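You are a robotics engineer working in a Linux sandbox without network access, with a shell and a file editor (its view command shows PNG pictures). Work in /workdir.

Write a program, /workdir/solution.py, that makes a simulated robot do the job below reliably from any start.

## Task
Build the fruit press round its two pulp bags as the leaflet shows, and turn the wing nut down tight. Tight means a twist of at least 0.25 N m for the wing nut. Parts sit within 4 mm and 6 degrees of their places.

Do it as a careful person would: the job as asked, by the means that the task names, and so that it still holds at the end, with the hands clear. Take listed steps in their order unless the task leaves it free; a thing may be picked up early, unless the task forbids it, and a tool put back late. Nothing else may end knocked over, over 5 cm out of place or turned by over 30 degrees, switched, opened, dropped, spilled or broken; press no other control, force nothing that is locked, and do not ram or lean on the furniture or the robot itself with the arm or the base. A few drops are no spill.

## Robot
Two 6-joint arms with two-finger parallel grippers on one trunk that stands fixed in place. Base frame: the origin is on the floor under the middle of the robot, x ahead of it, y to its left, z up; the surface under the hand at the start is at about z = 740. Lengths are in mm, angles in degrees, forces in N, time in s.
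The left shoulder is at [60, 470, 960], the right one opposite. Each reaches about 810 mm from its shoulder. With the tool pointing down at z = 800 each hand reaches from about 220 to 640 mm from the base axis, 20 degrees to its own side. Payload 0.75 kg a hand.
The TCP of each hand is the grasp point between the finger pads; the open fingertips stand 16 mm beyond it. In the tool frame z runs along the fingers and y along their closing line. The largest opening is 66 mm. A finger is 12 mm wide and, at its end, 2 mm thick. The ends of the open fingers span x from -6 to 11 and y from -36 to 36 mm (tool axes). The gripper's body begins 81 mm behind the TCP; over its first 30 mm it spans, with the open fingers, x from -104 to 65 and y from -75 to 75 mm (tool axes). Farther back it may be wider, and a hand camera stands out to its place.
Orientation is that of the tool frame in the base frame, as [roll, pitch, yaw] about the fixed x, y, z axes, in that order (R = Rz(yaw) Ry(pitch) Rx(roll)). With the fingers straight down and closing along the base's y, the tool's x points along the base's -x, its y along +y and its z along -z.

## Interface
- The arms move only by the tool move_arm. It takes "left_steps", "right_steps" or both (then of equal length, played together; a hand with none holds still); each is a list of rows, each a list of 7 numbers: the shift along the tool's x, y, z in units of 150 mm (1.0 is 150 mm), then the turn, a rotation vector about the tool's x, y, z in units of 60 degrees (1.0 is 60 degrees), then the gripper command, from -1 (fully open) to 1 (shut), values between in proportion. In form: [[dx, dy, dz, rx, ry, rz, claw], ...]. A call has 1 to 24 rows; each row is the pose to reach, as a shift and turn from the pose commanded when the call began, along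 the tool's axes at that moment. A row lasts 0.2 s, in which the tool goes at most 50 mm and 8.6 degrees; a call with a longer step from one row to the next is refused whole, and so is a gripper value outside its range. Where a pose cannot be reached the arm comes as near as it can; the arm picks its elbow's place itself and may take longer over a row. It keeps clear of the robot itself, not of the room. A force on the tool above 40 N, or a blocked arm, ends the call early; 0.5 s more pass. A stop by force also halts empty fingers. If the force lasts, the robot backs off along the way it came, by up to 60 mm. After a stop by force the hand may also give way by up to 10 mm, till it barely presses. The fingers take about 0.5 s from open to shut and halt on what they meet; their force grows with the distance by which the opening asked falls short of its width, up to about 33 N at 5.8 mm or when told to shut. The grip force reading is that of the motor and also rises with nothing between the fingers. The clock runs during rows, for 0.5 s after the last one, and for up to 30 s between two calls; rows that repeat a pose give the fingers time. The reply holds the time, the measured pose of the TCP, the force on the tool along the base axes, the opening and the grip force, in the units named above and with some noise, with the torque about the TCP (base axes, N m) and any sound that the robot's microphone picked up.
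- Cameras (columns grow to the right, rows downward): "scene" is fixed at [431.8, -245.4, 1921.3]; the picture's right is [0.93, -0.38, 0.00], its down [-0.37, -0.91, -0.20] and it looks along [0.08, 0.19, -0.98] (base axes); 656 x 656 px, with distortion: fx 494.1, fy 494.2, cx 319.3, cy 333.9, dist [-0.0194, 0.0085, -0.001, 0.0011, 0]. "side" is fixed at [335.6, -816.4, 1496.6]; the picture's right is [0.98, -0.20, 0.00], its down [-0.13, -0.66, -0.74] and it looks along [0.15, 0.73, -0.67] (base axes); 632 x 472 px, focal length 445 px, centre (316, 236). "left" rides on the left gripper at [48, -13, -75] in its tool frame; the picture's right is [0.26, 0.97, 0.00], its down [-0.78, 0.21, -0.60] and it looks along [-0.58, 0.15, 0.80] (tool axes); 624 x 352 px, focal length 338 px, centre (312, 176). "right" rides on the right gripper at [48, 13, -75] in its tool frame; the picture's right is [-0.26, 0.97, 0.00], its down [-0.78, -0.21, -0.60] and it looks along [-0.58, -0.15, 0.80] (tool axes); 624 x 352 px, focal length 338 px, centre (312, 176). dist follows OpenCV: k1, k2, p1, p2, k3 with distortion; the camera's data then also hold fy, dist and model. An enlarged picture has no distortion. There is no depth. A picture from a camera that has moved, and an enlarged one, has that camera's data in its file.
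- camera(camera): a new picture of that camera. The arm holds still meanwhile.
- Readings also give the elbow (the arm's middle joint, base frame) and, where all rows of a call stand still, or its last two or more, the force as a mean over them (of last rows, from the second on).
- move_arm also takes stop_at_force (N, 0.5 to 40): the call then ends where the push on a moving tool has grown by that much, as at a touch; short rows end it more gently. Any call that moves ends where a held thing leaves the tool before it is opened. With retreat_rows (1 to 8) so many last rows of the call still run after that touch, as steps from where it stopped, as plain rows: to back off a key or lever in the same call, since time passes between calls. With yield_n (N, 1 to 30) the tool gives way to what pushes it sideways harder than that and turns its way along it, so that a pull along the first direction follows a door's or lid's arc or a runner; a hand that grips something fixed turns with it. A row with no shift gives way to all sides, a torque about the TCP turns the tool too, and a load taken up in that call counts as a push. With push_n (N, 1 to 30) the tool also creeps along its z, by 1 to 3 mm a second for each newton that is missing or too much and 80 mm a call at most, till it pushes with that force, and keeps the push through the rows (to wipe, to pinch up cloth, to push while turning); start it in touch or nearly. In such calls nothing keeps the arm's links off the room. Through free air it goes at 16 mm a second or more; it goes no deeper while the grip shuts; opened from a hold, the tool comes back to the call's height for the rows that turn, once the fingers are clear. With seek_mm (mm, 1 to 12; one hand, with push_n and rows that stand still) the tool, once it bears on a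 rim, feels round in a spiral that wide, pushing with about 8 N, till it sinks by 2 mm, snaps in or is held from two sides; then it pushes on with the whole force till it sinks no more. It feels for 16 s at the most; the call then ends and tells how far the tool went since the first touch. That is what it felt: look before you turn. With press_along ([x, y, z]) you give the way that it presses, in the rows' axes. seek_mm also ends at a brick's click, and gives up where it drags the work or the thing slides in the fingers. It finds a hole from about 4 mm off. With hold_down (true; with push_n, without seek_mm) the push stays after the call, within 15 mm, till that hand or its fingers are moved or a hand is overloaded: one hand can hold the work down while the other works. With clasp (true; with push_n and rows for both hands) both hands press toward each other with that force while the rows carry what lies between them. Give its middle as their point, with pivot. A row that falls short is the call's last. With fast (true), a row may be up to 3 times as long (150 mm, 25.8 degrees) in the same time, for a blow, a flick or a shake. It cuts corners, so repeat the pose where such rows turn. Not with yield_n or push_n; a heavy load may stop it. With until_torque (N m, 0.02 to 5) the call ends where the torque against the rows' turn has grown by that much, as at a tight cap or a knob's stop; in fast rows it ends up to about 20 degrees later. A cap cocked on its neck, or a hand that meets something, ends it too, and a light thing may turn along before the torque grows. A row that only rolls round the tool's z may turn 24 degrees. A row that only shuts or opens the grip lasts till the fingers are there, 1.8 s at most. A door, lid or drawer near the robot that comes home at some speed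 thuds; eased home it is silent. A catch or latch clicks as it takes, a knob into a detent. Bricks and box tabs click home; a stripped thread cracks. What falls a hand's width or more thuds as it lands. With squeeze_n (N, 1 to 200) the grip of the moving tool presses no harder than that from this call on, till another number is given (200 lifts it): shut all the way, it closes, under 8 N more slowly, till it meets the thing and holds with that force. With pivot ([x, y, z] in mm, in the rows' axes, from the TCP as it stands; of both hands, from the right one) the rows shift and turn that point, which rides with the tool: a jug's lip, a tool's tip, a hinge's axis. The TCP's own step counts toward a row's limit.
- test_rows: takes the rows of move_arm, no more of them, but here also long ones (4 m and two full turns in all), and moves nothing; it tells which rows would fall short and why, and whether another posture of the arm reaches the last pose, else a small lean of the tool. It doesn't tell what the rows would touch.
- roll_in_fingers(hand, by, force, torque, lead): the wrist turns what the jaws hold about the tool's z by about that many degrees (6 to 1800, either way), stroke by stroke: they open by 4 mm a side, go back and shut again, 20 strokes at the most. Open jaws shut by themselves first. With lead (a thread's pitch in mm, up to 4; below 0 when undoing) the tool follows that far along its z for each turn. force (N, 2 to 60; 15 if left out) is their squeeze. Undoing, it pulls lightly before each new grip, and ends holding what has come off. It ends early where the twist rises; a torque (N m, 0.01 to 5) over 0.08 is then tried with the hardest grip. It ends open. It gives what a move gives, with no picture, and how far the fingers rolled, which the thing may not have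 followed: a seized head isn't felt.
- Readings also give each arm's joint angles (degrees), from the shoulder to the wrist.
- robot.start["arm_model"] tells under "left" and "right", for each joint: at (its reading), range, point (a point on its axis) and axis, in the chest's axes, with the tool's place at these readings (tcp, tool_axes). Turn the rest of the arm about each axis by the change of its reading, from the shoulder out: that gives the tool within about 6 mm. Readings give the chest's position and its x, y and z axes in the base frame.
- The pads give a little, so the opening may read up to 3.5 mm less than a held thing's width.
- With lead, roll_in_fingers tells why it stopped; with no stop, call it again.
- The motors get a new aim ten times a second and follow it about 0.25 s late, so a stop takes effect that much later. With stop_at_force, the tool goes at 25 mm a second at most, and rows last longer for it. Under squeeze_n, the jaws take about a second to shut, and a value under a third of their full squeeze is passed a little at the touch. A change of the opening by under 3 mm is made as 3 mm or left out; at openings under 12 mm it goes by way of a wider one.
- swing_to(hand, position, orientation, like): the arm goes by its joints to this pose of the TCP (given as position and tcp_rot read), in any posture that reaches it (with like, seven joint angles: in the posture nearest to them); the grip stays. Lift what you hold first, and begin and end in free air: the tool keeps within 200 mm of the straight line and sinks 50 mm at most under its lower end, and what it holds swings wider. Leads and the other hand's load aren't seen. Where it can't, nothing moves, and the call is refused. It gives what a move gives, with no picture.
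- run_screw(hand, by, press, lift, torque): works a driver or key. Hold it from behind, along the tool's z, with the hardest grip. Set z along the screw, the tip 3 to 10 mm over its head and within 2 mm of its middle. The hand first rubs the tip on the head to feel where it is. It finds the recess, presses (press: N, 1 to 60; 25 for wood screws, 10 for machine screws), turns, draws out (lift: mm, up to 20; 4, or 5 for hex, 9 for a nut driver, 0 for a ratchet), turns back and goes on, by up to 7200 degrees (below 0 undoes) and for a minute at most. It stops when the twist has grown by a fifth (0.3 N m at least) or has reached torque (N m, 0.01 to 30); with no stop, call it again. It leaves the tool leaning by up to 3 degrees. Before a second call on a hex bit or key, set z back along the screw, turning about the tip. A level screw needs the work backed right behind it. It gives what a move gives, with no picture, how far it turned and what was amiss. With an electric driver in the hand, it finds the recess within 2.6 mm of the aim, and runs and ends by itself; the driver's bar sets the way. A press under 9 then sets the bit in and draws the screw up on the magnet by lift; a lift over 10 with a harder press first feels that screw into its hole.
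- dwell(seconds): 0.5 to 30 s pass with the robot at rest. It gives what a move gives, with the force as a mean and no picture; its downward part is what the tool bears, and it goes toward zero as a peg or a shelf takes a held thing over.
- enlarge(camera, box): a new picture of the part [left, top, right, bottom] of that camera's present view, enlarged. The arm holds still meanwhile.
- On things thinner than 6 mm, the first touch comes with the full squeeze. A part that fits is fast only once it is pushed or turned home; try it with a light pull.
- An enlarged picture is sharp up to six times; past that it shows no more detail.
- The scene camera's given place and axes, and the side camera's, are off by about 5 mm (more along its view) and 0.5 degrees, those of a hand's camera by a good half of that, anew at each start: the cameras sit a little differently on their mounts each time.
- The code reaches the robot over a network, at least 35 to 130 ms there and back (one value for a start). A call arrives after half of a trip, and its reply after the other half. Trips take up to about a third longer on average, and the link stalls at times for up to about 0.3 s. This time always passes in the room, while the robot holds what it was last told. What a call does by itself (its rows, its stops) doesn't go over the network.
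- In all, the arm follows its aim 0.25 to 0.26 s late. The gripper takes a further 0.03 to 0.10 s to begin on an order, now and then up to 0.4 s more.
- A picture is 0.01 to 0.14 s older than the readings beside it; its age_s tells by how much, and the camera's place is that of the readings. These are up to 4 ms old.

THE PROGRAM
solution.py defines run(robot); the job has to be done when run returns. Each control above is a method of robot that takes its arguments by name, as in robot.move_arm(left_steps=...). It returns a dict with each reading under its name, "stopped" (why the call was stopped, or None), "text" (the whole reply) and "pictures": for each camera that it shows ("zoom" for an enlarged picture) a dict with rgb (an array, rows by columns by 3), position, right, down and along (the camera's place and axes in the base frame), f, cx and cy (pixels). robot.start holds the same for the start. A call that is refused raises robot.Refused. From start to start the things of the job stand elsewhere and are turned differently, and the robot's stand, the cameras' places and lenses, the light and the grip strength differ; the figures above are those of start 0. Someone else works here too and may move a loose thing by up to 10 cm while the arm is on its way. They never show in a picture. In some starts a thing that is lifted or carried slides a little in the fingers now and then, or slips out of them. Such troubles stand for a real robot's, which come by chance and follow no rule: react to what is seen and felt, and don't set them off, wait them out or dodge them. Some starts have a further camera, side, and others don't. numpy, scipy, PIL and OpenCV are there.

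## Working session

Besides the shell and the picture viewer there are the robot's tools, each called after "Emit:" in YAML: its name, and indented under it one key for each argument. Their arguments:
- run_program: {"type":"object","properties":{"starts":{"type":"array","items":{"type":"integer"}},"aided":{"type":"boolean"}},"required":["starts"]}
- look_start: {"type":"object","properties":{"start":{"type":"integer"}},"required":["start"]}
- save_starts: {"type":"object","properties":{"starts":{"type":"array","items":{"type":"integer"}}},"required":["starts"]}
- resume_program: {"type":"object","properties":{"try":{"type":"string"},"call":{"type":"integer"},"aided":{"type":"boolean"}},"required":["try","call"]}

Start 0 reads:
time: 0.0
left_position: [334.3, 112.7, 1004.9]
left_tcp_rot: [179.2, -0.5, 179.8]
left_contact_force: [-0.4, 1.0, 0.3]
left_moment: [0.03, 0.02, -0.01]
left_opening: 65.9
left_finger_force: 0.1
left_joint angles: [52.5, 19.1, 0.0, 74.6, -0.1, 87.2, 52.3]
left_elbow: [154.0, 348.0, 1223.9]
right_position: [268.8, -104.0, 1073.5]
right_tcp_rot: [-179.3, -0.4, -179.8]
right_contact_force: [-0.5, -0.4, 0.1]
right_moment: [-0.01, 0.0, -0.04]
right_opening: 65.9
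right_finger_force: 0.0
right_joint angles: [60.3, 13.1, 0.0, 70.3, 0.0, 97.4, 60.0]
right_elbow: [121.9, -361.1, 1239.1]
chest position: [-0.0, -0.1, 960.0]
chest axes: [[1.0, 0.0, 0.0], [0.0, 1.0, 0.0], [0.0, 0.0, 1.0]]
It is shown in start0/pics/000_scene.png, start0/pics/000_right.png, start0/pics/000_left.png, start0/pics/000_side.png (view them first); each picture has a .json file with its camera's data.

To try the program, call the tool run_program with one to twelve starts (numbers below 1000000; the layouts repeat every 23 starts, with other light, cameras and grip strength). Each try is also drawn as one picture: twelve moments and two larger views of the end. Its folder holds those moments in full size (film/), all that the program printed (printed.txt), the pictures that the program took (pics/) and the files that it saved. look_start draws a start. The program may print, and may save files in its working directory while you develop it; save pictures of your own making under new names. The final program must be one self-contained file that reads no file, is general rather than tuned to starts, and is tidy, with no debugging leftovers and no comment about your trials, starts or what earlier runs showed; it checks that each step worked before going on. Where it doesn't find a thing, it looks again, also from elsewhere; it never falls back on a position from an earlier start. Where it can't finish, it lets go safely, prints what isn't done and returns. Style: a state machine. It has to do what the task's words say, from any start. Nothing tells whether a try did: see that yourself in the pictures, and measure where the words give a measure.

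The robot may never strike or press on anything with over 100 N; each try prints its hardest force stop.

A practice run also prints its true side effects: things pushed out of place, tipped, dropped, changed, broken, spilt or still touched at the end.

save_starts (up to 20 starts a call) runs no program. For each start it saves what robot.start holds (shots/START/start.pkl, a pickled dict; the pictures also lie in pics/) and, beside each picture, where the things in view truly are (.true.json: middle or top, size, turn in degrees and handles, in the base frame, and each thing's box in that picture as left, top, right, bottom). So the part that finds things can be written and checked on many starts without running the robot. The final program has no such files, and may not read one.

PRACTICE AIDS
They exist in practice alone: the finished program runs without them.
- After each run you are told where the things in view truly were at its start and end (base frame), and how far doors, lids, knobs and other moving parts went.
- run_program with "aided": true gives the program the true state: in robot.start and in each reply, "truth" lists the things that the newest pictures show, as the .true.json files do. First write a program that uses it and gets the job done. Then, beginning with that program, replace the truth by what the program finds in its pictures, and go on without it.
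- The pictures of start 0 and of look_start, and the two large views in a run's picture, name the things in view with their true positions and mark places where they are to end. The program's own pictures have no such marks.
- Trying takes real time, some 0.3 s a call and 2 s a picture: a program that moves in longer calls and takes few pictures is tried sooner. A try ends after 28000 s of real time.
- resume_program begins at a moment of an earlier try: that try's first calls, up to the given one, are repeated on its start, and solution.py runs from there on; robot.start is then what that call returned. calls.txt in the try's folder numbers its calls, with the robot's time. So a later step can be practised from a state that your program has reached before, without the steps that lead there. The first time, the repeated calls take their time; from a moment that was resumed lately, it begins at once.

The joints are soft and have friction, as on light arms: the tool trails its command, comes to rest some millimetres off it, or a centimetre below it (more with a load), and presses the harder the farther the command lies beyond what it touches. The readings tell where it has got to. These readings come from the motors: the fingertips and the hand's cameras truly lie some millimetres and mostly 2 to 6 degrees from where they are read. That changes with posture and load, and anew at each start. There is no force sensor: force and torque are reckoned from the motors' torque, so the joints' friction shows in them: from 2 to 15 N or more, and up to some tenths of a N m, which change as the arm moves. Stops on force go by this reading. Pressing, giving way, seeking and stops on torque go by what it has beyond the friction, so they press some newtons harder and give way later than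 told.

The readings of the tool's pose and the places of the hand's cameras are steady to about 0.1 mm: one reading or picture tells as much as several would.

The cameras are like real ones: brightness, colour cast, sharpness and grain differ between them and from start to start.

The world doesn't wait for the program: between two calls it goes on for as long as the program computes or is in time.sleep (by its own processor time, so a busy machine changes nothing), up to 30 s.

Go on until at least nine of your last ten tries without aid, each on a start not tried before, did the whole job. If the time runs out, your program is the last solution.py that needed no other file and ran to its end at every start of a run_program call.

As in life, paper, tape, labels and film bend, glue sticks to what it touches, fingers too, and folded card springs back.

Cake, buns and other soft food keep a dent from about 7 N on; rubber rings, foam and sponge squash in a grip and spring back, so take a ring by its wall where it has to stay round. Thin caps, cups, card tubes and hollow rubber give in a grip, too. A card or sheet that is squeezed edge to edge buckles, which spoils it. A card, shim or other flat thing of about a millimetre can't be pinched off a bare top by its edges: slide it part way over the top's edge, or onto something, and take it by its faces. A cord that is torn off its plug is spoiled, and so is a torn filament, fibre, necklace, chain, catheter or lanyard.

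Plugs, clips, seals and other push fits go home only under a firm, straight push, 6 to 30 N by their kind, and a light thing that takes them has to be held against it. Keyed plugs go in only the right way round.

```bash
cd /workdir; ls -laR . | head -60; cat start0/pics/*.json; nproc; free -g; python3 -V; pip list 2>/dev/null
```

```text
.:
total 16
drwxr-xr-x  4 agent agent 4096 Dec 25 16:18 .
drwxr-xr-x 22 root  root  4096 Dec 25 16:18 ..
drwxr-xr-x  2 agent agent 4096 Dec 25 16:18 pics
drwxr-xr-x  3 agent agent 4096 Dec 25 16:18 start0

./pics:
total 8
drwxr-xr-x 2 agent agent 4096 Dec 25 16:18 .
drwxr-xr-x 4 agent agent 4096 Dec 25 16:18 ..

./start0:
total 12
drwxr-xr-x 3 agent agent 4096 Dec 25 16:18 .
drwxr-xr-x 4 agent agent 4096 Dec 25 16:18 ..
drwxr-xr-x 2 agent agent 4096 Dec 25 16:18 pics

./start0/pics:
total 1716
drwxr-xr-x 2 agent agent   4096 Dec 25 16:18 .
drwxr-xr-x 3 agent agent   4096 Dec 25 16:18 ..
-rw-r--r-- 1 agent agent    194 Jan  1  1970 000_left.json
-rw-r--r-- 1 agent agent 336010 Jan  1  1970 000_left.png
-rw-r--r-- 1 agent agent    198 Jan  1  1970 000_right.json
-rw-r--r-- 1 agent agent 332007 Jan  1  1970 000_right.png
-rw-r--r-- 1 agent agent    275 Jan  1  1970 000_scene.json
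-rw-r--r-- 1 agent agent 603412 Jan  1  1970 000_scene.png
-rw-r--r-- 1 agent agent    195 Jan  1  1970 000_side.json
-rw-r--r-- 1 agent agent 448494 Jan  1  1970 000_side.png
{"position": [286.5, 99.0, 1079.8], "right": [-0.2522, 0.9676, 0.0145], "down": [0.7823, 0.1951, 0.5916], "along": [0.5696, 0.1606, -0.806], "f": 337.5, "cx": 312.0, "cy": 176.0, "age_s": 0.052}{"position": [221.3, -90.1, 1148.4], "right": [0.2526, 0.9675, -0.0145], "down": [0.7809, -0.1949, 0.5935], "along": [0.5714, -0.1612, -0.8047], "f": 337.5, "cx": 312.0, "cy": 176.0, "age_s": 0.043}{"position": [431.8, -245.4, 1921.3], "right": [0.9251, -0.3797, 0.0], "down": [-0.3717, -0.9055, -0.2047], "along": [0.0777, 0.1894, -0.9788], "f": 494.1, "cx": 319.3, "cy": 333.9, "fy": 494.2, "dist": [-0.0194, 0.0085, -0.001, 0.0011, 0], "model": "radial", "age_s": 0.082}{"position": [335.6, -816.4, 1496.6], "right": [0.98, -0.1991, 0.0], "down": [-0.1339, -0.6591, -0.7401], "along": [0.1473, 0.7252, -0.6725], "f": 444.6, "cx": 316.0, "cy": 236.0, "age_s": 0.086}2
               total        used        free      shared  buff/cache   available
Mem:               3           0           3           0           0           3
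Swap:              0           0           0
Python 3.13.15
```

View /workdir/start0/pics/000_scene.png

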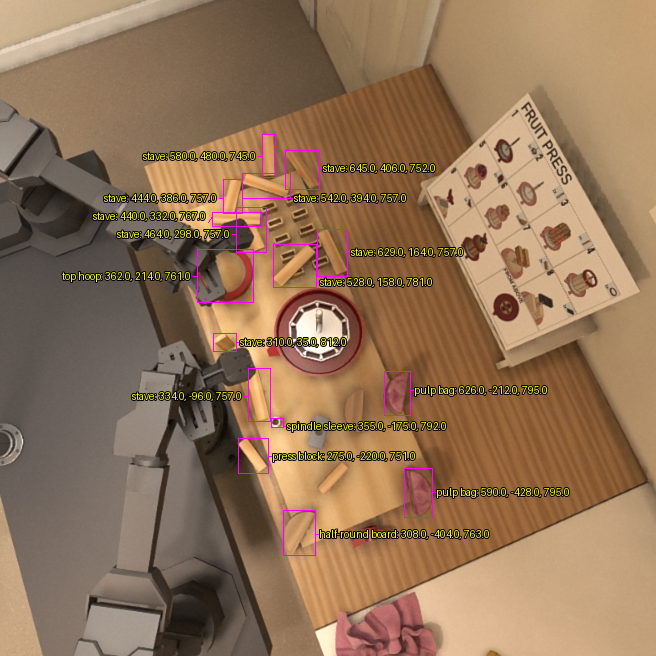

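View /workdir/start0/pics/000_side.png

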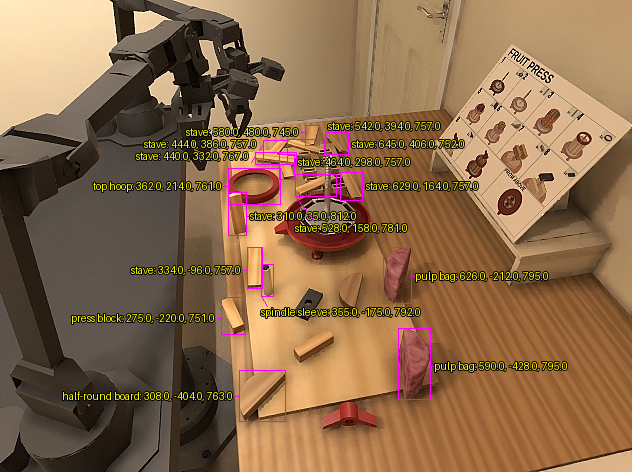

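View /workdir/start0/pics/000_left.png

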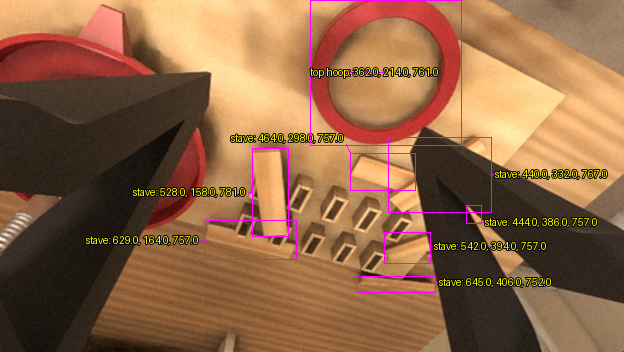

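View /workdir/start0/pics/000_right.png

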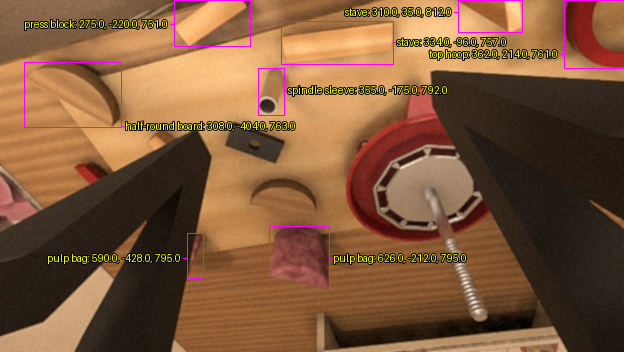

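Emit:
save_starts:
  starts: [0,1,2,3,4,5,6,7,8,9,10,11,12,13,14,15,16,17,18,19]

```text
shots/0: start.pkl, pics/000_scene.true.json, pics/000_right.true.json, pics/000_left.true.json, pics/000_side.true.json
shots/1: start.pkl, pics/000_scene.true.json, pics/000_right.true.json, pics/000_left.true.json, pics/000_side.true.json
shots/2: start.pkl, pics/000_scene.true.json, pics/000_right.true.json, pics/000_left.true.json, pics/000_side.true.json
shots/3: start.pkl, pics/000_scene.true.json, pics/000_right.true.json, pics/000_left.true.json, pics/000_side.true.json
shots/4: start.pkl, pics/000_scene.true.json, pics/000_right.true.json, pics/000_left.true.json, pics/000_side.true.json
shots/5: start.pkl, pics/000_scene.true.json, pics/000_right.true.json, pics/000_left.true.json, pics/000_side.true.json
shots/6: start.pkl, pics/000_scene.true.json, pics/000_right.true.json, pics/000_left.true.json, pics/000_side.true.json
shots/7: start.pkl, pics/000_scene.true.json, pics/000_right.true.json, pics/000_left.true.json, pics/000_side.true.json
shots/8: start.pkl, pics/000_scene.true.json, pics/000_right.true.json, pics/000_left.true.json, pics/000_side.true.json
shots/9: start.pkl, pics/000_scene.true.json, pics/000_right.true.json, pics/000_left.true.json, pics/000_side.true.json
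shots/10: start.pkl, pics/000_scene.true.json, pics/000_right.true.json, pics/000_left.true.json, pics/000_side.true.json
shots/11: start.pkl, pics/000_scene.true.json, pics/000_right.true.json, pics/000_left.true.json, pics/000_side.true.json
shots/12: start.pkl, pics/000_scene.true.json, pics/000_right.true.json, pics/000_left.true.json, pics/000_side.true.json
shots/13: start.pkl, pics/000_scene.true.json, pics/000_right.true.json, pics/000_left.true.json, pics/000_side.true.json
shots/14: start.pkl, pics/000_scene.true.json, pics/000_right.true.json, pics/000_left.true.json, pics/000_side.true.json
shots/15: start.pkl, pics/000_scene.true.json, pics/000_right.true.json, pics/000_left.true.json, pics/000_side.true.json
shots/16: start.pkl, pics/000_scene.true.json, pics/000_right.true.json, pics/000_left.true.json, pics/000_side.true.json
shots/17: start.pkl, pics/000_scene.true.json, pics/000_right.true.json, pics/000_left.true.json, pics/000_side.true.json
shots/18: start.pkl, pics/000_scene.true.json, pics/000_right.true.json, pics/000_left.true.json, pics/000_side.true.json
shots/19: start.pkl, pics/000_scene.true.json, pics/000_right.true.json, pics/000_left.true.json, pics/000_side.true.json
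```

```bash
cd /workdir; ls -R shots | head -40; cat shots/0/pics/*scene.true.json 2>/dev/null | head -200; python3 -c "import numpy, scipy, cv2, PIL; print(numpy.__version__, scipy.__version__, cv2.__version__, PIL.__version__)"; python3 -c "import torch" ; python3 -c "import sklearn"; python3 -c "import matplotlib"; which gcc g++ cc clang
```

```text
shots:
0
1
10
11
12
13
14
15
16
17
18
19
2
3
4
5
6
7
8
9

shots/0:
pics
start.pkl

shots/0/pics:
000_left.json
000_left.png
000_left.true.json
000_right.json
000_right.png
000_right.true.json
000_scene.json
000_scene.png
000_scene.true.json
000_side.json
000_side.png
000_side.true.json

{"time_s": 0.0, "things": [{"name": "spindle sleeve", "centre": [355.0, -175.0, 792.0], "size": [19.0, 18.0, 80.0], "yaw": -90.0, "tilt": 0, "foot_top_z": [752.0, 832.0], "box": [271, 418, 283, 427]}, {"name": "stave", "centre": [629.0, 164.0, 757.0], "size": [10.0, 30.0, 120.0], "yaw": -179.0, "tilt": 90, "foot_top_z": [752.0, 762.0], "box": [317, 229, 347, 276]}, {"name": "stave", "centre": [310.0, 35.0, 812.0], "size": [10.0, 30.0, 120.0], "yaw": -79.0, "tilt": 0, "foot_top_z": [752.0, 872.0], "box": [213, 333, 236, 351]}, {"name": "stave", "centre": [580.0, 480.0, 745.0], "size": [10.0, 30.0, 120.0], "yaw": -64.0, "tilt": 90, "foot_top_z": [740.0, 750.0], "box": [262, 134, 275, 177]}, {"name": "stave", "centre": [464.0, 298.0, 757.0], "size": [10.0, 30.0, 120.0], "yaw": -128.0, "tilt": 90, "foot_top_z": [752.0, 762.0], "box": [236, 207, 266, 252]}, {"name": "stave", "centre": [334.0, -96.0, 757.0], "size": [10.0, 30.0, 120.0], "yaw": 175.0, "tilt": 90, "foot_top_z": [752.0, 762.0], "box": [248, 368, 270, 421]}, {"name": "stave", "centre": [645.0, 406.0, 752.0], "size": [10.0, 30.0, 120.0], "yaw": -169.0, "tilt": 90, "foot_top_z": [740.0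, 764.0], "box": [285, 150, 319, 189]}, {"name": "stave", "centre": [528.0, 158.0, 781.0], "size": [10.0, 30.0, 120.0], "yaw": 128.0, "tilt": 90, "foot_top_z": [776.0, 786.0], "box": [273, 244, 316, 287]}, {"name": "stave", "centre": [440.0, 332.0, 767.0], "size": [10.0, 30.0, 120.0], "yaw": 64.0, "tilt": 90, "foot_top_z": [762.0, 772.0], "box": [212, 212, 261, 226]}, {"name": "stave", "centre": [444.0, 386.0, 757.0], "size": [10.0, 30.0, 120.0], "yaw": 144.0, "tilt": 90, "foot_top_z": [752.0, 762.0], "box": [223, 179, 242, 213]}, {"name": "stave", "centre": [542.0, 394.0, 757.0], "size": [10.0, 30.0, 120.0], "yaw": -85.0, "tilt": 90, "foot_top_z": [752.0, 762.0], "box": [242, 173, 290, 198]}, {"name": "top hoop", "centre": [362.0, 214.0, 761.0], "size": [144.0, 144.0, 19.0], "yaw": 9.0, "tilt": 0, "foot_top_z": [752.0, 771.0], "box": [197, 249, 253, 302]}, {"name": "pulp bag", "centre": [626.0, -212.0, 795.0], "size": [99.0, 39.0, 86.0], "yaw": 55.0, "tilt": 0, "foot_top_z": [752.0, 838.0], "box": [384, 371, 410, 415]}, {"name": "half-round board", "centre": [308.0, -404.0, 763.0], "size": [102.0, 43.0, 22.0], "yaw": 39.0, "tilt": 0, "foot_top_z": [752.0, 774.0], "box": [283, 510, 315, 555]}, {"name": "press block", "centre": [275.0, -220.0, 751.0], "size": [80.0, 22.0, 24.0], "yaw": -74.0, "tilt": 90, "foot_top_z": [740.0, 762.0], "box": [238, 438, 268, 473]}, {"name": "pulp bag", "centre": [590.0, -428.0, 795.0], "size": [99.0, 39.0, 86.0], "yaw": -102.0, "tilt": 0, "foot_top_z": [752.0, 838.0], "box": [404, 468, 432, 517]}]}2.3.5 1.16.1 4.12.0 12.3.0Traceback (most recent call last):
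  File "<string>", line 1, in <module>
    import torch
ModuleNotFoundError: No module named 'torch'
Traceback (most recent call last):
  File "<string>", line 1, in <module>
    import sklearn
ModuleNotFoundError: No module named 'sklearn'
Traceback (most recent call last):
  File "<string>", line 1, in <module>
    import matplotlib
ModuleNotFoundError: No module named 'matplotlib'
which: no gcc in (/usr/local/sbin:/usr/local/bin:/usr/sbin:/usr/bin:/sbin:/bin)
which: no g++ in (/usr/local/sbin:/usr/local/bin:/usr/sbin:/usr/bin:/sbin:/bin)
which: no cc in (/usr/local/sbin:/usr/local/bin:/usr/sbin:/usr/bin:/sbin:/bin)
which: no clang in (/usr/local/sbin:/usr/local/bin:/usr/sbin:/usr/bin:/sbin:/bin)
```

Emit:
save_starts:
  starts: [20,21,22,23,24,25,26,27,28,29,30,31,32,33,34,35,36,37,38,39]

```text
shots/20: start.pkl, pics/000_scene.true.json, pics/000_right.true.json, pics/000_left.true.json, pics/000_side.true.json
shots/21: start.pkl, pics/000_scene.true.json, pics/000_right.true.json, pics/000_left.true.json, pics/000_side.true.json
shots/22: start.pkl, pics/000_scene.true.json, pics/000_right.true.json, pics/000_left.true.json, pics/000_side.true.json
shots/23: start.pkl, pics/000_scene.true.json, pics/000_right.true.json, pics/000_left.true.json, pics/000_side.true.json
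shots/24: start.pkl, pics/000_scene.true.json, pics/000_right.true.json, pics/000_left.true.json, pics/000_side.true.json
shots/25: start.pkl, pics/000_scene.true.json, pics/000_right.true.json, pics/000_left.true.json, pics/000_side.true.json
shots/26: start.pkl, pics/000_scene.true.json, pics/000_right.true.json, pics/000_left.true.json, pics/000_side.true.json
shots/27: start.pkl, pics/000_scene.true.json, pics/000_right.true.json, pics/000_left.true.json, pics/000_side.true.json
shots/28: start.pkl, pics/000_scene.true.json, pics/000_right.true.json, pics/000_left.true.json, pics/000_side.true.json
shots/29: start.pkl, pics/000_scene.true.json, pics/000_right.true.json, pics/000_left.true.json, pics/000_side.true.json
shots/30: start.pkl, pics/000_scene.true.json, pics/000_right.true.json, pics/000_left.true.json, pics/000_side.true.json
shots/31: start.pkl, pics/000_scene.true.json, pics/000_right.true.json, pics/000_left.true.json, pics/000_side.true.json
shots/32: start.pkl, pics/000_scene.true.json, pics/000_right.true.json, pics/000_left.true.json, pics/000_side.true.json
shots/33: start.pkl, pics/000_scene.true.json, pics/000_right.true.json, pics/000_left.true.json, pics/000_side.true.json
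shots/34: start.pkl, pics/000_scene.true.json, pics/000_right.true.json, pics/000_left.true.json, pics/000_side.true.json
shots/35: start.pkl, pics/000_scene.true.json, pics/000_right.true.json, pics/000_left.true.json, pics/000_side.true.json
shots/36: start.pkl, pics/000_scene.true.json, pics/000_right.true.json, pics/000_left.true.json, pics/000_side.true.json
shots/37: start.pkl, pics/000_scene.true.json, pics/000_right.true.json, pics/000_left.true.json, pics/000_side.true.json
shots/38: start.pkl, pics/000_scene.true.json, pics/000_right.true.json, pics/000_left.true.json, pics/000_side.true.json
shots/39: start.pkl, pics/000_scene.true.json, pics/000_right.true.json, pics/000_left.true.json, pics/000_side.true.json
```

```bash
cd /workdir; python3 - <<'E'
import pickle, json
s=pickle.load(open('shots/0/start.pkl','rb'))
for k,v in s.items():
    if k=='pictures':
        for c,p in v.items(): print(c,{a:(b.shape if a=='rgb' else b) for a,b in p.items()})
    else: print(k,':',v)
for c in ['scene','side','left','right']:
    t=json.load(open(f'shots/0/pics/000_{c}.true.json'))
    print(c, [k for k in t])
    for x in t['things']: print('  ',x)
E
```

```text
stopped : None
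text : time: 0.0
left_position: [334.3, 112.7, 1004.9]
left_tcp_rot: [179.2, -0.5, 179.8]
left_contact_force: [-0.4, 1.0, 0.3]
left_moment: [0.03, 0.02, -0.01]
left_opening: 65.9
left_finger_force: 0.1
left_joint angles: [52.5, 19.1, 0.0, 74.6, -0.1, 87.2, 52.3]
left_elbow: [154.0, 348.0, 1223.9]
right_position: [268.8, -104.0, 1073.5]
right_tcp_rot: [-179.3, -0.4, -179.8]
right_contact_force: [-0.5, -0.4, 0.1]
right_moment: [-0.01, 0.0, -0.04]
right_opening: 65.9
right_finger_force: 0.0
right_joint angles: [60.3, 13.1, 0.0, 70.3, 0.0, 97.4, 60.0]
right_elbow: [121.9, -361.1, 1239.1]
chest position: [-0.0, -0.1, 960.0]
chest axes: [[1.0, 0.0, 0.0], [0.0, 1.0, 0.0], [0.0, 0.0, 1.0]]
time : 0.0
left_position : [334.3, 112.7, 1004.9]
left_tcp_rot : [179.2, -0.5, 179.8]
left_contact_force : [-0.4, 1.0, 0.3]
left_moment : [0.03, 0.02, -0.01]
left_opening : 65.9
left_finger_force : 0.1
left_joint angles : [52.5, 19.1, 0.0, 74.6, -0.1, 87.2, 52.3]
left_elbow : [154.0, 348.0, 1223.9]
right_position : [268.8, -104.0, 1073.5]
right_tcp_rot : [-179.3, -0.4, -179.8]
right_contact_force : [-0.5, -0.4, 0.1]
right_moment : [-0.01, 0.0, -0.04]
right_opening : 65.9
right_finger_force : 0.0
right_joint angles : [60.3, 13.1, 0.0, 70.3, 0.0, 97.4, 60.0]
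right_elbow : [121.9, -361.1, 1239.1]
chest position : [-0.0, -0.1, 960.0]
chest axes : [[1.0, 0.0, 0.0], [0.0, 1.0, 0.0], [0.0, 0.0, 1.0]]
scene {'position': array([ 431.8, -245.4, 1921.3]), 'right': array([ 0.9251, -0.3797,  0.    ]), 'down': array([-0.3717, -0.9055, -0.2047]), 'along': array([ 0.0777,  0.1894, -0.9788]), 'f': 494.1, 'cx': 319.3, 'cy': 333.9, 'fy': 494.2, 'dist': array([-0.0194,  0.0085, -0.001 ,  0.0011,  0.    ]), 'model': 'radial', 'age_s': 0.082, 'rgb': (656, 656, 3)}
right {'position': array([ 221.3,  -90.1, 1148.4]), 'right': array([ 0.2526,  0.9675, -0.0145]), 'down': array([ 0.7809, -0.1949,  0.5935]), 'along': array([ 0.5714, -0.1612, -0.8047]), 'f': 337.5, 'cx': 312.0, 'cy': 176.0, 'age_s': 0.043, 'rgb': (352, 624, 3)}
left {'position': array([ 286.5,   99. , 1079.8]), 'right': array([-0.2522,  0.9676,  0.0145]), 'down': array([0.7823, 0.1951, 0.5916]), 'along': array([ 0.5696,  0.1606, -0.806 ]), 'f': 337.5, 'cx': 312.0, 'cy': 176.0, 'age_s': 0.052, 'rgb': (352, 624, 3)}
side {'position': array([ 335.6, -816.4, 1496.6]), 'right': array([ 0.98  , -0.1991,  0.    ]), 'down': array([-0.1339, -0.6591, -0.7401]), 'along': array([ 0.1473,  0.7252, -0.6725]), 'f': 444.6, 'cx': 316.0, 'cy': 236.0, 'age_s': 0.086, 'rgb': (472, 632, 3)}
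arm_model : {'left': {'at': [52.49, 19.09, 0.0, 74.64, -0.05, 87.25, 52.28], 'range': [[-175.0, 175.0], [-104.0, 70.0], [0.0, 0.0], [2.0, 178.0], [-175.0, 175.0], [-105.0, 126.0], [-175.0, 175.0]], 'point': [[60.0, 470.0, -48.0], [60.0, 470.0, 0.0], [60.0, 470.0, 0.0], [154.0, 347.5, 264.0], [275.5, 189.2, 251.0], [336.3, 110.1, 244.5], [335.3, 111.6, 139.8]], 'axis': [[0.0, 0.0, -1.0], [0.7932, 0.609, 0.0], [0.0, 0.0, 0.0], [0.7932, 0.609, 0.0], [-0.6077, 0.7915, 0.0651], [0.7932, 0.6089, 0.0009], [0.0097, -0.0141, 0.9999]], 'slides': [False, False, False, False, False, False, False], 'tcp': [334.5, 112.9, 44.8], 'tool_axes': [[-1.0, 0.0028, 0.0089], [0.0029, 0.9999, 0.0141], [-0.0089, 0.0141, -0.9999]]}, 'right': {'at': [60.29, 13.08, 0.0, 70.32, 0.03, 97.39, 60.01], 'range': [[-175.0, 175.0], [-104.0, 70.0], [0.0, 0.0], [2.0, 178.0], [-175.0, 175.0], [-105.0, 126.0], [-175.0, 175.0]], 'point': [[60.0, -470.0, -48.1], [60.0, -470.0, 0.0], [60.0, -470.0, 0.0], [122.4, -360.7, 278.8], [220.8, -188.1, 301.8], [270.0, -101.8, 313.3], [269.3, -103.0, 208.5]], 'axis': [[0.0, 0.0, 1.0], [-0.8686, 0.4955, 0.0], [0.0, 0.0, 0.0], [-0.8686, 0.4955, 0.0], [0.4922, 0.8628, 0.1151], [-0.8686, 0.4955, 0.0006], [-0.0073, -0.0116, -0.9999]], 'slides': [False, False, False, False, False, False, False], 'tcp': [268.7, -104.1, 113.5], 'tool_axes': [[-1.0, -0.0042, 0.0065], [-0.0043, 0.9999, -0.0115], [-0.0065, -0.0116, -0.9999]]}}
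scene ['time_s', 'things']
   {'name': 'spindle sleeve', 'centre': [355.0, -175.0, 792.0], 'size': [19.0, 18.0, 80.0], 'yaw': -90.0, 'tilt': 0, 'foot_top_z': [752.0, 832.0], 'box': [271, 418, 283, 427]}
   {'name': 'stave', 'centre': [629.0, 164.0, 757.0], 'size': [10.0, 30.0, 120.0], 'yaw': -179.0, 'tilt': 90, 'foot_top_z': [752.0, 762.0], 'box': [317, 229, 347, 276]}
   {'name': 'stave', 'centre': [310.0, 35.0, 812.0], 'size': [10.0, 30.0, 120.0], 'yaw': -79.0, 'tilt': 0, 'foot_top_z': [752.0, 872.0], 'box': [213, 333, 236, 351]}
   {'name': 'stave', 'centre': [580.0, 480.0, 745.0], 'size': [10.0, 30.0, 120.0], 'yaw': -64.0, 'tilt': 90, 'foot_top_z': [740.0, 750.0], 'box': [262, 134, 275, 177]}
   {'name': 'stave', 'centre': [464.0, 298.0, 757.0], 'size': [10.0, 30.0, 120.0], 'yaw': -128.0, 'tilt': 90, 'foot_top_z': [752.0, 762.0], 'box': [236, 207, 266, 252]}
   {'name': 'stave', 'centre': [334.0, -96.0, 757.0], 'size': [10.0, 30.0, 120.0], 'yaw': 175.0, 'tilt': 90, 'foot_top_z': [752.0, 762.0], 'box': [248, 368, 270, 421]}
   {'name': 'stave', 'centre': [645.0, 406.0, 752.0], 'size': [10.0, 30.0, 120.0], 'yaw': -169.0, 'tilt': 90, 'foot_top_z': [740.0, 764.0], 'box': [285, 150, 319, 189]}
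   {'name': 'stave', 'centre': [528.0, 158.0, 781.0], 'size': [10.0, 30.0, 120.0], 'yaw': 128.0, 'tilt': 90, 'foot_top_z': [776.0, 786.0], 'box': [273, 244, 316, 287]}
   {'name': 'stave', 'centre': [440.0, 332.0, 767.0], 'size': [10.0, 30.0, 120.0], 'yaw': 64.0, 'tilt': 90, 'foot_top_z': [762.0, 772.0], 'box': [212, 212, 261, 226]}
   {'name': 'stave', 'centre': [444.0, 386.0, 757.0], 'size': [10.0, 30.0, 120.0], 'yaw': 144.0, 'tilt': 90, 'foot_top_z': [752.0, 762.0], 'box': [223, 179, 242, 213]}
   {'name': 'stave', 'centre': [542.0, 394.0, 757.0], 'size': [10.0, 30.0, 120.0], 'yaw': -85.0, 'tilt': 90, 'foot_top_z': [752.0, 762.0], 'box': [242, 173, 290, 198]}
   {'name': 'top hoop', 'centre': [362.0, 214.0, 761.0], 'size': [144.0, 144.0, 19.0], 'yaw': 9.0, 'tilt': 0, 'foot_top_z': [752.0, 771.0], 'box': [197, 249, 253, 302]}
   {'name': 'pulp bag', 'centre': [626.0, -212.0, 795.0], 'size': [99.0, 39.0, 86.0], 'yaw': 55.0, 'tilt': 0, 'foot_top_z': [752.0, 838.0], 'box': [384, 371, 410, 415]}
   {'name': 'half-round board', 'centre': [308.0, -404.0, 763.0], 'size': [102.0, 43.0, 22.0], 'yaw': 39.0, 'tilt': 0, 'foot_top_z': [752.0, 774.0], 'box': [283, 510, 315, 555]}
   {'name': 'press block', 'centre': [275.0, -220.0, 751.0], 'size': [80.0, 22.0, 24.0], 'yaw': -74.0, 'tilt': 90, 'foot_top_z': [740.0, 762.0], 'box': [238, 438, 268, 473]}
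   {'name': 'pulp bag', 'centre': [590.0, -428.0, 795.0], 'size': [99.0, 39.0, 86.0], 'yaw': -102.0, 'tilt': 0, 'foot_top_z': [752.0, 838.0], 'box': [404, 468, 432, 517]}
side ['time_s', 'things']
   {'name': 'spindle sleeve', 'centre': [355.0, -175.0, 792.0], 'size': [19.0, 18.0, 80.0], 'yaw': -90.0, 'tilt': 0, 'foot_top_z': [752.0, 832.0], 'box': [261, 264, 273, 296]}
   {'name': 'stave', 'centre': [629.0, 164.0, 757.0], 'size': [10.0, 30.0, 120.0], 'yaw': -179.0, 'tilt': 90, 'foot_top_z': [752.0, 762.0], 'box': [340, 172, 362, 200]}
   {'name': 'stave', 'centre': [310.0, 35.0, 812.0], 'size': [10.0, 30.0, 120.0], 'yaw': -79.0, 'tilt': 0, 'foot_top_z': [752.0, 872.0], 'box': [228, 192, 246, 235]}
   {'name': 'stave', 'centre': [580.0, 480.0, 745.0], 'size': [10.0, 30.0, 120.0], 'yaw': -64.0, 'tilt': 90, 'foot_top_z': [740.0, 750.0], 'box': [305, 125, 319, 145]}
   {'name': 'stave', 'centre': [464.0, 298.0, 757.0], 'size': [10.0, 30.0, 120.0], 'yaw': -128.0, 'tilt': 90, 'foot_top_z': [752.0, 762.0], 'box': [279, 154, 294, 179]}
   {'name': 'stave', 'centre': [334.0, -96.0, 757.0], 'size': [10.0, 30.0, 120.0], 'yaw': 175.0, 'tilt': 90, 'foot_top_z': [752.0, 762.0], 'box': [247, 247, 262, 288]}
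   {'name': 'stave', 'centre': [645.0, 406.0, 752.0], 'size': [10.0, 30.0, 120.0], 'yaw': -169.0, 'tilt': 90, 'foot_top_z': [740.0, 764.0], 'box': [325, 132, 348, 154]}
   {'name': 'stave', 'centre': [528.0, 158.0, 781.0], 'size': [10.0, 30.0, 120.0], 'yaw': 128.0, 'tilt': 90, 'foot_top_z': [776.0, 786.0], 'box': [295, 174, 336, 196]}
   {'name': 'stave', 'centre': [440.0, 332.0, 767.0], 'size': [10.0, 30.0, 120.0], 'yaw': 64.0, 'tilt': 90, 'foot_top_z': [762.0, 772.0], 'box': [255, 152, 296, 164]}
   {'name': 'stave', 'centre': [444.0, 386.0, 757.0], 'size': [10.0, 30.0, 120.0], 'yaw': 144.0, 'tilt': 90, 'foot_top_z': [752.0, 762.0], 'box': [263, 140, 287, 164]}
   {'name': 'stave', 'centre': [542.0, 394.0, 757.0], 'size': [10.0, 30.0, 120.0], 'yaw': -85.0, 'tilt': 90, 'foot_top_z': [752.0, 762.0], 'box': [287, 139, 324, 155]}
   {'name': 'top hoop', 'centre': [362.0, 214.0, 761.0], 'size': [144.0, 144.0, 19.0], 'yaw': 9.0, 'tilt': 0, 'foot_top_z': [752.0, 771.0], 'box': [228, 168, 280, 204]}
   {'name': 'pulp bag', 'centre': [626.0, -212.0, 795.0], 'size': [99.0, 39.0, 86.0], 'yaw': 55.0, 'tilt': 0, 'foot_top_z': [752.0, 838.0], 'box': [383, 247, 411, 303]}
   {'name': 'half-round board', 'centre': [308.0, -404.0, 763.0], 'size': [102.0, 43.0, 22.0], 'yaw': 39.0, 'tilt': 0, 'foot_top_z': [752.0, 774.0], 'box': [239, 370, 285, 421]}
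   {'name': 'press block', 'centre': [275.0, -220.0, 751.0], 'size': [80.0, 22.0, 24.0], 'yaw': -74.0, 'tilt': 90, 'foot_top_z': [740.0, 762.0], 'box': [221, 297, 245, 334]}
   {'name': 'pulp bag', 'centre': [590.0, -428.0, 795.0], 'size': [99.0, 39.0, 86.0], 'yaw': -102.0, 'tilt': 0, 'foot_top_z': [752.0, 838.0], 'box': [398, 328, 430, 399]}
left ['time_s', 'things']
   {'name': 'spindle sleeve', 'centre': [355.0, -175.0, 792.0], 'size': [19.0, 18.0, 80.0], 'yaw': -90.0, 'tilt': 0, 'foot_top_z': [752.0, 832.0]}
   {'name': 'stave', 'centre': [629.0, 164.0, 757.0], 'size': [10.0, 30.0, 120.0], 'yaw': -179.0, 'tilt': 90, 'foot_top_z': [752.0, 762.0], 'box': [205, 220, 296, 259]}
   {'name': 'stave', 'centre': [310.0, 35.0, 812.0], 'size': [10.0, 30.0, 120.0], 'yaw': -79.0, 'tilt': 0, 'foot_top_z': [752.0, 872.0]}
   {'name': 'stave', 'centre': [580.0, 480.0, 745.0], 'size': [10.0, 30.0, 120.0], 'yaw': -64.0, 'tilt': 90, 'foot_top_z': [740.0, 750.0]}
   {'name': 'stave', 'centre': [464.0, 298.0, 757.0], 'size': [10.0, 30.0, 120.0], 'yaw': -128.0, 'tilt': 90, 'foot_top_z': [752.0, 762.0], 'box': [350, 153, 415, 190]}
   {'name': 'stave', 'centre': [334.0, -96.0, 757.0], 'size': [10.0, 30.0, 120.0], 'yaw': 175.0, 'tilt': 90, 'foot_top_z': [752.0, 762.0]}
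   {'name': 'stave', 'centre': [645.0, 406.0, 752.0], 'size': [10.0, 30.0, 120.0], 'yaw': -169.0, 'tilt': 90, 'foot_top_z': [740.0, 764.0], 'box': [357, 276, 435, 292]}
   {'name': 'stave', 'centre': [528.0, 158.0, 781.0], 'size': [10.0, 30.0, 120.0], 'yaw': 128.0, 'tilt': 90, 'foot_top_z': [776.0, 786.0], 'box': [252, 148, 288, 236]}
   {'name': 'stave', 'centre': [440.0, 332.0, 767.0], 'size': [10.0, 30.0, 120.0], 'yaw': 64.0, 'tilt': 90, 'foot_top_z': [762.0, 772.0], 'box': [388, 137, 491, 212]}
   {'name': 'stave', 'centre': [444.0, 386.0, 757.0], 'size': [10.0, 30.0, 120.0], 'yaw': 144.0, 'tilt': 90, 'foot_top_z': [752.0, 762.0], 'box': [466, 205, 481, 223]}
   {'name': 'stave', 'centre': [542.0, 394.0, 757.0], 'size': [10.0, 30.0, 120.0], 'yaw': -85.0, 'tilt': 90, 'foot_top_z': [752.0, 762.0], 'box': [384, 232, 430, 263]}
   {'name': 'top hoop', 'centre': [362.0, 214.0, 761.0], 'size': [144.0, 144.0, 19.0], 'yaw': 9.0, 'tilt': 0, 'foot_top_z': [752.0, 771.0], 'box': [310, 0, 461, 145]}
   {'name': 'pulp bag', 'centre': [626.0, -212.0, 795.0], 'size': [99.0, 39.0, 86.0], 'yaw': 55.0, 'tilt': 0, 'foot_top_z': [752.0, 838.0]}
   {'name': 'half-round board', 'centre': [308.0, -404.0, 763.0], 'size': [102.0, 43.0, 22.0], 'yaw': 39.0, 'tilt': 0, 'foot_top_z': [752.0, 774.0]}
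   {'name': 'press block', 'centre': [275.0, -220.0, 751.0], 'size': [80.0, 22.0, 24.0], 'yaw': -74.0, 'tilt': 90, 'foot_top_z': [740.0, 762.0]}
   {'name': 'pulp bag', 'centre': [590.0, -428.0, 795.0], 'size': [99.0, 39.0, 86.0], 'yaw': -102.0, 'tilt': 0, 'foot_top_z': [752.0, 838.0]}
right ['time_s', 'things']
   {'name': 'spindle sleeve', 'centre': [355.0, -175.0, 792.0], 'size': [19.0, 18.0, 80.0], 'yaw': -90.0, 'tilt': 0, 'foot_top_z': [752.0, 832.0], 'box': [258, 68, 284, 115]}
   {'name': 'stave', 'centre': [629.0, 164.0, 757.0], 'size': [10.0, 30.0, 120.0], 'yaw': -179.0, 'tilt': 90, 'foot_top_z': [752.0, 762.0]}
   {'name': 'stave', 'centre': [310.0, 35.0, 812.0], 'size': [10.0, 30.0, 120.0], 'yaw': -79.0, 'tilt': 0, 'foot_top_z': [752.0, 872.0], 'box': [458, 0, 522, 32]}
   {'name': 'stave', 'centre': [580.0, 480.0, 745.0], 'size': [10.0, 30.0, 120.0], 'yaw': -64.0, 'tilt': 90, 'foot_top_z': [740.0, 750.0]}
   {'name': 'stave', 'centre': [464.0, 298.0, 757.0], 'size': [10.0, 30.0, 120.0], 'yaw': -128.0, 'tilt': 90, 'foot_top_z': [752.0, 762.0]}
   {'name': 'stave', 'centre': [334.0, -96.0, 757.0], 'size': [10.0, 30.0, 120.0], 'yaw': 175.0, 'tilt': 90, 'foot_top_z': [752.0, 762.0], 'box': [281, 21, 393, 64]}
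   {'name': 'stave', 'centre': [645.0, 406.0, 752.0], 'size': [10.0, 30.0, 120.0], 'yaw': -169.0, 'tilt': 90, 'foot_top_z': [740.0, 764.0]}
   {'name': 'stave', 'centre': [528.0, 158.0, 781.0], 'size': [10.0, 30.0, 120.0], 'yaw': 128.0, 'tilt': 90, 'foot_top_z': [776.0, 786.0]}
   {'name': 'stave', 'centre': [440.0, 332.0, 767.0], 'size': [10.0, 30.0, 120.0], 'yaw': 64.0, 'tilt': 90, 'foot_top_z': [762.0, 772.0]}
   {'name': 'stave', 'centre': [444.0, 386.0, 757.0], 'size': [10.0, 30.0, 120.0], 'yaw': 144.0, 'tilt': 90, 'foot_top_z': [752.0, 762.0]}
   {'name': 'stave', 'centre': [542.0, 394.0, 757.0], 'size': [10.0, 30.0, 120.0], 'yaw': -85.0, 'tilt': 90, 'foot_top_z': [752.0, 762.0]}
   {'name': 'top hoop', 'centre': [362.0, 214.0, 761.0], 'size': [144.0, 144.0, 19.0], 'yaw': 9.0, 'tilt': 0, 'foot_top_z': [752.0, 771.0], 'box': [564, 0, 624, 68]}
   {'name': 'pulp bag', 'centre': [626.0, -212.0, 795.0], 'size': [99.0, 39.0, 86.0], 'yaw': 55.0, 'tilt': 0, 'foot_top_z': [752.0, 838.0], 'box': [269, 226, 329, 289]}
   {'name': 'half-round board', 'centre': [308.0, -404.0, 763.0], 'size': [102.0, 43.0, 22.0], 'yaw': 39.0, 'tilt': 0, 'foot_top_z': [752.0, 774.0], 'box': [24, 62, 121, 127]}
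   {'name': 'press block', 'centre': [275.0, -220.0, 751.0], 'size': [80.0, 22.0, 24.0], 'yaw': -74.0, 'tilt': 90, 'foot_top_z': [740.0, 762.0], 'box': [174, 0, 250, 46]}
   {'name': 'pulp bag', 'centre': [590.0, -428.0, 795.0], 'size': [99.0, 39.0, 86.0], 'yaw': -102.0, 'tilt': 0, 'foot_top_z': [752.0, 838.0], 'box': [187, 233, 203, 278]}
```

```bash
cd /workdir; cat > solution.py <<'E'
def run(robot):
    print([m for m in dir(robot) if not m.startswith('_')])
    r=robot.enlarge(camera='scene', box=[415,90,645,370])
    print(r['text'])
    print({k:(v.shape if k=='rgb' else v) for k,v in r['pictures']['zoom'].items()})
    for b in ([470,110,580,220],[420,150,530,260],[510,190,620,300],[450,230,560,340],[520,230,630,340],[265,280,375,390],[230,190,340,300],[260,380,370,490],[290,460,400,570]):
        robot.enlarge(camera='scene', box=b)
    for b in ([440,40,632,250],[270,150,380,270],[280,260,400,350],[290,360,420,450],[470,60,570,140],[440,110,540,190],[520,110,620,190]):
        robot.enlarge(camera='side', box=b)
    print(robot.start.get('truth'))
E
```

```text
(no output)
```

Emit:
run_program:
  starts: [0]
  aided: true

```text
start 0: the program ran to its end; ended at 1 s after 17 calls; force stops 0; side effects: none; picture: runs/003_start0/film.png
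truly, at the start (base frame, mm): spindle sleeve middle [355.0, -175.0, 792.0], turned -90.0 degrees; stave middle [629.0, 164.0, 757.0], turned -179.0 degrees; stave middle [310.0, 35.0, 812.0], turned -79.0 degrees; stave middle [580.0, 480.0, 745.0], turned -64.0 degrees; stave middle [464.0, 298.0, 757.0], turned -128.0 degrees; stave middle [334.0, -96.0, 757.0], turned 175.0 degrees; stave middle [645.0, 406.0, 752.0], turned -169.0 degrees; stave middle [528.0, 158.0, 781.0], turned 128.0 degrees; stave middle [440.0, 332.0, 767.0], turned 64.0 degrees; stave middle [444.0, 386.0, 757.0], turned 144.0 degrees; stave middle [542.0, 394.0, 757.0], turned -85.0 degrees; top hoop middle [362.0, 214.0, 761.0], turned 9.0 degrees; pulp bag middle [626.0, -212.0, 795.0], turned 55.0 degrees; half-round board middle [308.0, -404.0, 763.0], turned 39.0 degrees; press block middle [275.0, -220.0, 751.0], turned -74.0 degrees; pulp bag middle [590.0, -428.0, 795.0], turned -102.0 degrees
truly, at the end (base frame, mm): spindle sleeve middle [355.0, -175.0, 792.0], turned -90.0 degrees; stave middle [629.0, 164.0, 757.0], turned -179.0 degrees; stave middle [310.0, 35.0, 812.0], turned -79.0 degrees; stave middle [580.0, 480.0, 745.0], turned -64.0 degrees; stave middle [464.0, 298.0, 757.0], turned -128.0 degrees; stave middle [334.0, -96.0, 757.0], turned 175.0 degrees; stave middle [645.0, 406.0, 752.0], turned -169.0 degrees; stave middle [528.0, 158.0, 781.0], turned 128.0 degrees; stave middle [440.0, 332.0, 767.0], turned 64.0 degrees; stave middle [444.0, 386.0, 757.0], turned 144.0 degrees; stave middle [542.0, 394.0, 757.0], turned -85.0 degrees; top hoop middle [362.0, 214.0, 761.0], turned 9.0 degrees; pulp bag middle [626.0, -212.0, 795.0], turned 55.0 degrees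; half-round board middle [308.0, -404.0, 763.0], turned 39.0 degrees; press block middle [275.0, -220.0, 751.0], turned -74.0 degrees; pulp bag middle [590.0, -428.0, 795.0], turned -102.0 degrees
x and cy of its own
{'position': array([ 431.8, -245.4, 1921.3]), 'right': array([ 0.9251, -0.3797,  0.    ]), 'down': array([-0.3717, -0.9055, -0.2047]), 'along': array([ 0.0777,  0.1894, -0.9788]), 'f': 1150.7, 'cx': -140.2, 'cy': 570.8, 'age_s': 0.105, 'rgb': (656, 656, 3)}
[{'name': 'spindle sleeve', 'centre': [355.0, -175.0, 792.0], 'size': [19.0, 18.0, 80.0], 'yaw': -90.0, 'tilt': 0, 'foot_top_z': [752.0, 832.0]}, {'name': 'stave', 'centre': [629.0, 164.0, 757.0], 'size': [10.0, 30.0, 120.0], 'yaw': -179.0, 'tilt': 90, 'foot_top_z': [752.0, 762.0]}, {'name': 'stave', 'centre': [310.0, 35.0, 812.0], 'size': [10.0, 30.0, 120.0], 'yaw': -79.0, 'tilt': 0, 'foot_top_z': [752.0, 872.0]}, {'name': 'stave', 'centre': [580.0, 480.0, 745.0], 'size': [10.0, 30.0, 120.0], 'yaw': -64.0, 'tilt': 90, 'foot_top_z': [740.0, 750.0]}, {'name': 'stave', 'centre': [464.0, 298.0, 757.0], 'size': [10.0, 30.0, 120.0], 'yaw': -128.0, 'tilt': 90, 'foot_top_z': [752.0, 762.0]}, {'name': 'stave', 'centre': [334.0, -96.0, 757.0], 'size': [10.0, 30.0, 120.0], 'yaw': 175.0, 'tilt': 90, 'foot_top_z': [752.0, 762.0]}, {'name': 'stave', 'centre': [645.0, 406.0, 752.0], 'size': [10.0, 30.0, 120.0], 'yaw': -169.0, 'tilt': 90, 'foot_top_z': [740.0, 764.0]}, {'name': 'stave', 'centre': [528.0, 158.0, 781.0], 'size': [10.0, 30.0, 120.0], 'yaw': 128.0, 'tilt': 90, 'foot_top_z': [776.0, 786.0]}, {'name': 'stave', 'centre': [440.0, 332.0, 767.0], 'size': [10.0, 30.0, 120.0], 'yaw': 64.0, 'tilt': 90, 'foot_top_z': [762.0, 772.0]}, {'name': 'stave', 'centre': [444.0, 386.0, 757.0], 'size': [10.0, 30.0, 120.0], 'yaw':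 144.0, 'tilt': 90, 'foot_top_z': [752.0, 762.0]}, {'name': 'stave', 'centre': [542.0, 394.0, 757.0], 'size': [10.0, 30.0, 120.0], 'yaw': -85.0, 'tilt': 90, 'foot_top_z': [752.0, 762.0]}, {'name': 'top hoop', 'centre': [362.0, 214.0, 761.0], 'size': [144.0, 144.0, 19.0], 'yaw': 9.0, 'tilt': 0, 'foot_top_z': [752.0, 771.0]}, {'name': 'pulp bag', 'centre': [626.0, -212.0, 795.0], 'size': [99.0, 39.0, 86.0], 'yaw': 55.0, 'tilt': 0, 'foot_top_z': [752.0, 838.0]}, {'name': 'half-round board', 'centre': [308.0, -404.0, 763.0], 'size': [102.0, 43.0, 22.0], 'yaw': 39.0, 'tilt': 0, 'foot_top_z': [752.0, 774.0]}, {'name': 'press block', 'centre': [275.0, -220.0, 751.0], 'size': [80.0, 22.0, 24.0], 'yaw': -74.0, 'tilt': 90, 'foot_top_z': [740.0, 762.0]}, {'name': 'pulp bag', 'centre': [590.0, -428.0, 795.0], 'size': [99.0, 39.0, 86.0], 'yaw': -102.0, 'tilt': 0, 'foot_top_z': [752.0, 838.0]}]
```

```bash
cd /workdir; ls -R runs/003_start0; cat runs/003_start0/printed.txt | head -30; cat runs/003_start0/calls.txt
```

```text
runs/003_start0:
calls.txt
film
film.png
pics
printed.txt
solution.py

runs/003_start0/film:
00_0s.png
01_0s.png
02_0s.png
03_0s.png
04_0s.png
05_0s.png
06_1s.png
07_1s.png
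08_1s.png
09_1s.png
10_1s.png
11_1s.png

runs/003_start0/pics:
000_left.json
000_left.png
000_right.json
000_right.png
000_scene.json
000_scene.png
000_side.json
000_side.png
001_zoom.json
001_zoom.png
002_zoom.json
002_zoom.png
003_zoom.json
003_zoom.png
004_zoom.json
004_zoom.png
005_zoom.json
005_zoom.png
006_zoom.json
006_zoom.png
007_zoom.json
007_zoom.png
008_zoom.json
008_zoom.png
009_zoom.json
009_zoom.png
010_zoom.json
010_zoom.png
011_zoom.json
011_zoom.png
012_zoom.json
012_zoom.png
013_zoom.json
013_zoom.png
014_zoom.json
014_zoom.png
015_zoom.json
015_zoom.png
016_zoom.json
016_zoom.png
017_zoom.json
017_zoom.png
['Refused', 'start']
2.33 times; it has an f, cx and cy of its own
{'position': array([ 431.8, -245.4, 1921.3]), 'right': array([ 0.9251, -0.3797,  0.    ]), 'down': array([-0.3717, -0.9055, -0.2047]), 'along': array([ 0.0777,  0.1894, -0.9788]), 'f': 1150.7, 'cx': -140.2, 'cy': 570.8, 'age_s': 0.105, 'rgb': (656, 656, 3)}
[{'name': 'spindle sleeve', 'centre': [355.0, -175.0, 792.0], 'size': [19.0, 18.0, 80.0], 'yaw': -90.0, 'tilt': 0, 'foot_top_z': [752.0, 832.0]}, {'name': 'stave', 'centre': [629.0, 164.0, 757.0], 'size': [10.0, 30.0, 120.0], 'yaw': -179.0, 'tilt': 90, 'foot_top_z': [752.0, 762.0]}, {'name': 'stave', 'centre': [310.0, 35.0, 812.0], 'size': [10.0, 30.0, 120.0], 'yaw': -79.0, 'tilt': 0, 'foot_top_z': [752.0, 872.0]}, {'name': 'stave', 'centre': [580.0, 480.0, 745.0], 'size': [10.0, 30.0, 120.0], 'yaw': -64.0, 'tilt': 90, 'foot_top_z': [740.0, 750.0]}, {'name': 'stave', 'centre': [464.0, 298.0, 757.0], 'size': [10.0, 30.0, 120.0], 'yaw': -128.0, 'tilt': 90, 'foot_top_z': [752.0, 762.0]}, {'name': 'stave', 'centre': [334.0, -96.0, 757.0], 'size': [10.0, 30.0, 120.0], 'yaw': 175.0, 'tilt': 90, 'foot_top_z': [752.0, 762.0]}, {'name': 'stave',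 'centre': [645.0, 406.0, 752.0], 'size': [10.0, 30.0, 120.0], 'yaw': -169.0, 'tilt': 90, 'foot_top_z': [740.0, 764.0]}, {'name': 'stave', 'centre': [528.0, 158.0, 781.0], 'size': [10.0, 30.0, 120.0], 'yaw': 128.0, 'tilt': 90, 'foot_top_z': [776.0, 786.0]}, {'name': 'stave', 'centre': [440.0, 332.0, 767.0], 'size': [10.0, 30.0, 120.0], 'yaw': 64.0, 'tilt': 90, 'foot_top_z': [762.0, 772.0]}, {'name': 'stave', 'centre': [444.0, 386.0, 757.0], 'size': [10.0, 30.0, 120.0], 'yaw': 144.0, 'tilt': 90, 'foot_top_z': [752.0, 762.0]}, {'name': 'stave', 'centre': [542.0, 394.0, 757.0], 'size': [10.0, 30.0, 120.0], 'yaw': -85.0, 'tilt': 90, 'foot_top_z': [752.0, 762.0]}, {'name': 'top hoop', 'centre': [362.0, 214.0, 761.0], 'size': [144.0, 144.0, 19.0], 'yaw': 9.0, 'tilt': 0, 'foot_top_z': [752.0, 771.0]}, {'name': 'pulp bag', 'centre': [626.0, -212.0, 795.0], 'size': [99.0, 39.0, 86.0], 'yaw': 55.0, 'tilt': 0, 'foot_top_z': [752.0, 838.0]}, {'name': 'half-round board', 'centre': [308.0, -404.0, 763.0], 'size': [102.0, 43.0, 22.0], 'yaw': 39.0, 'tilt': 0, 'foot_top_z': [752.0, 774.0]}, {'name': 'press block', 'centre': [275.0, -220.0, 751.0], 'size': [80.0, 22.0, 24.0], 'yaw': -74.0, 'tilt': 90, 'foot_top_z': [740.0, 762.0]}, {'name': 'pulp bag', 'centre': [590.0, -428.0, 795.0], 'size': [99.0, 39.0, 86.0], 'yaw': -102.0, 'tilt': 0, 'foot_top_z': [752.0, 838.0]}]
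1 0.1 s enlarge
2 0.2 s enlarge
3 0.3 s enlarge
4 0.4 s enlarge
5 0.5 s enlarge
6 0.5 s enlarge
7 0.6 s enlarge
8 0.7 s enlarge
9 0.8 s enlarge
10 0.9 s enlarge
11 1.0 s enlarge
12 1.0 s enlarge
13 1.1 s enlarge
14 1.2 s enlarge
15 1.3 s enlarge
16 1.4 s enlarge
17 1.4 s enlarge
```

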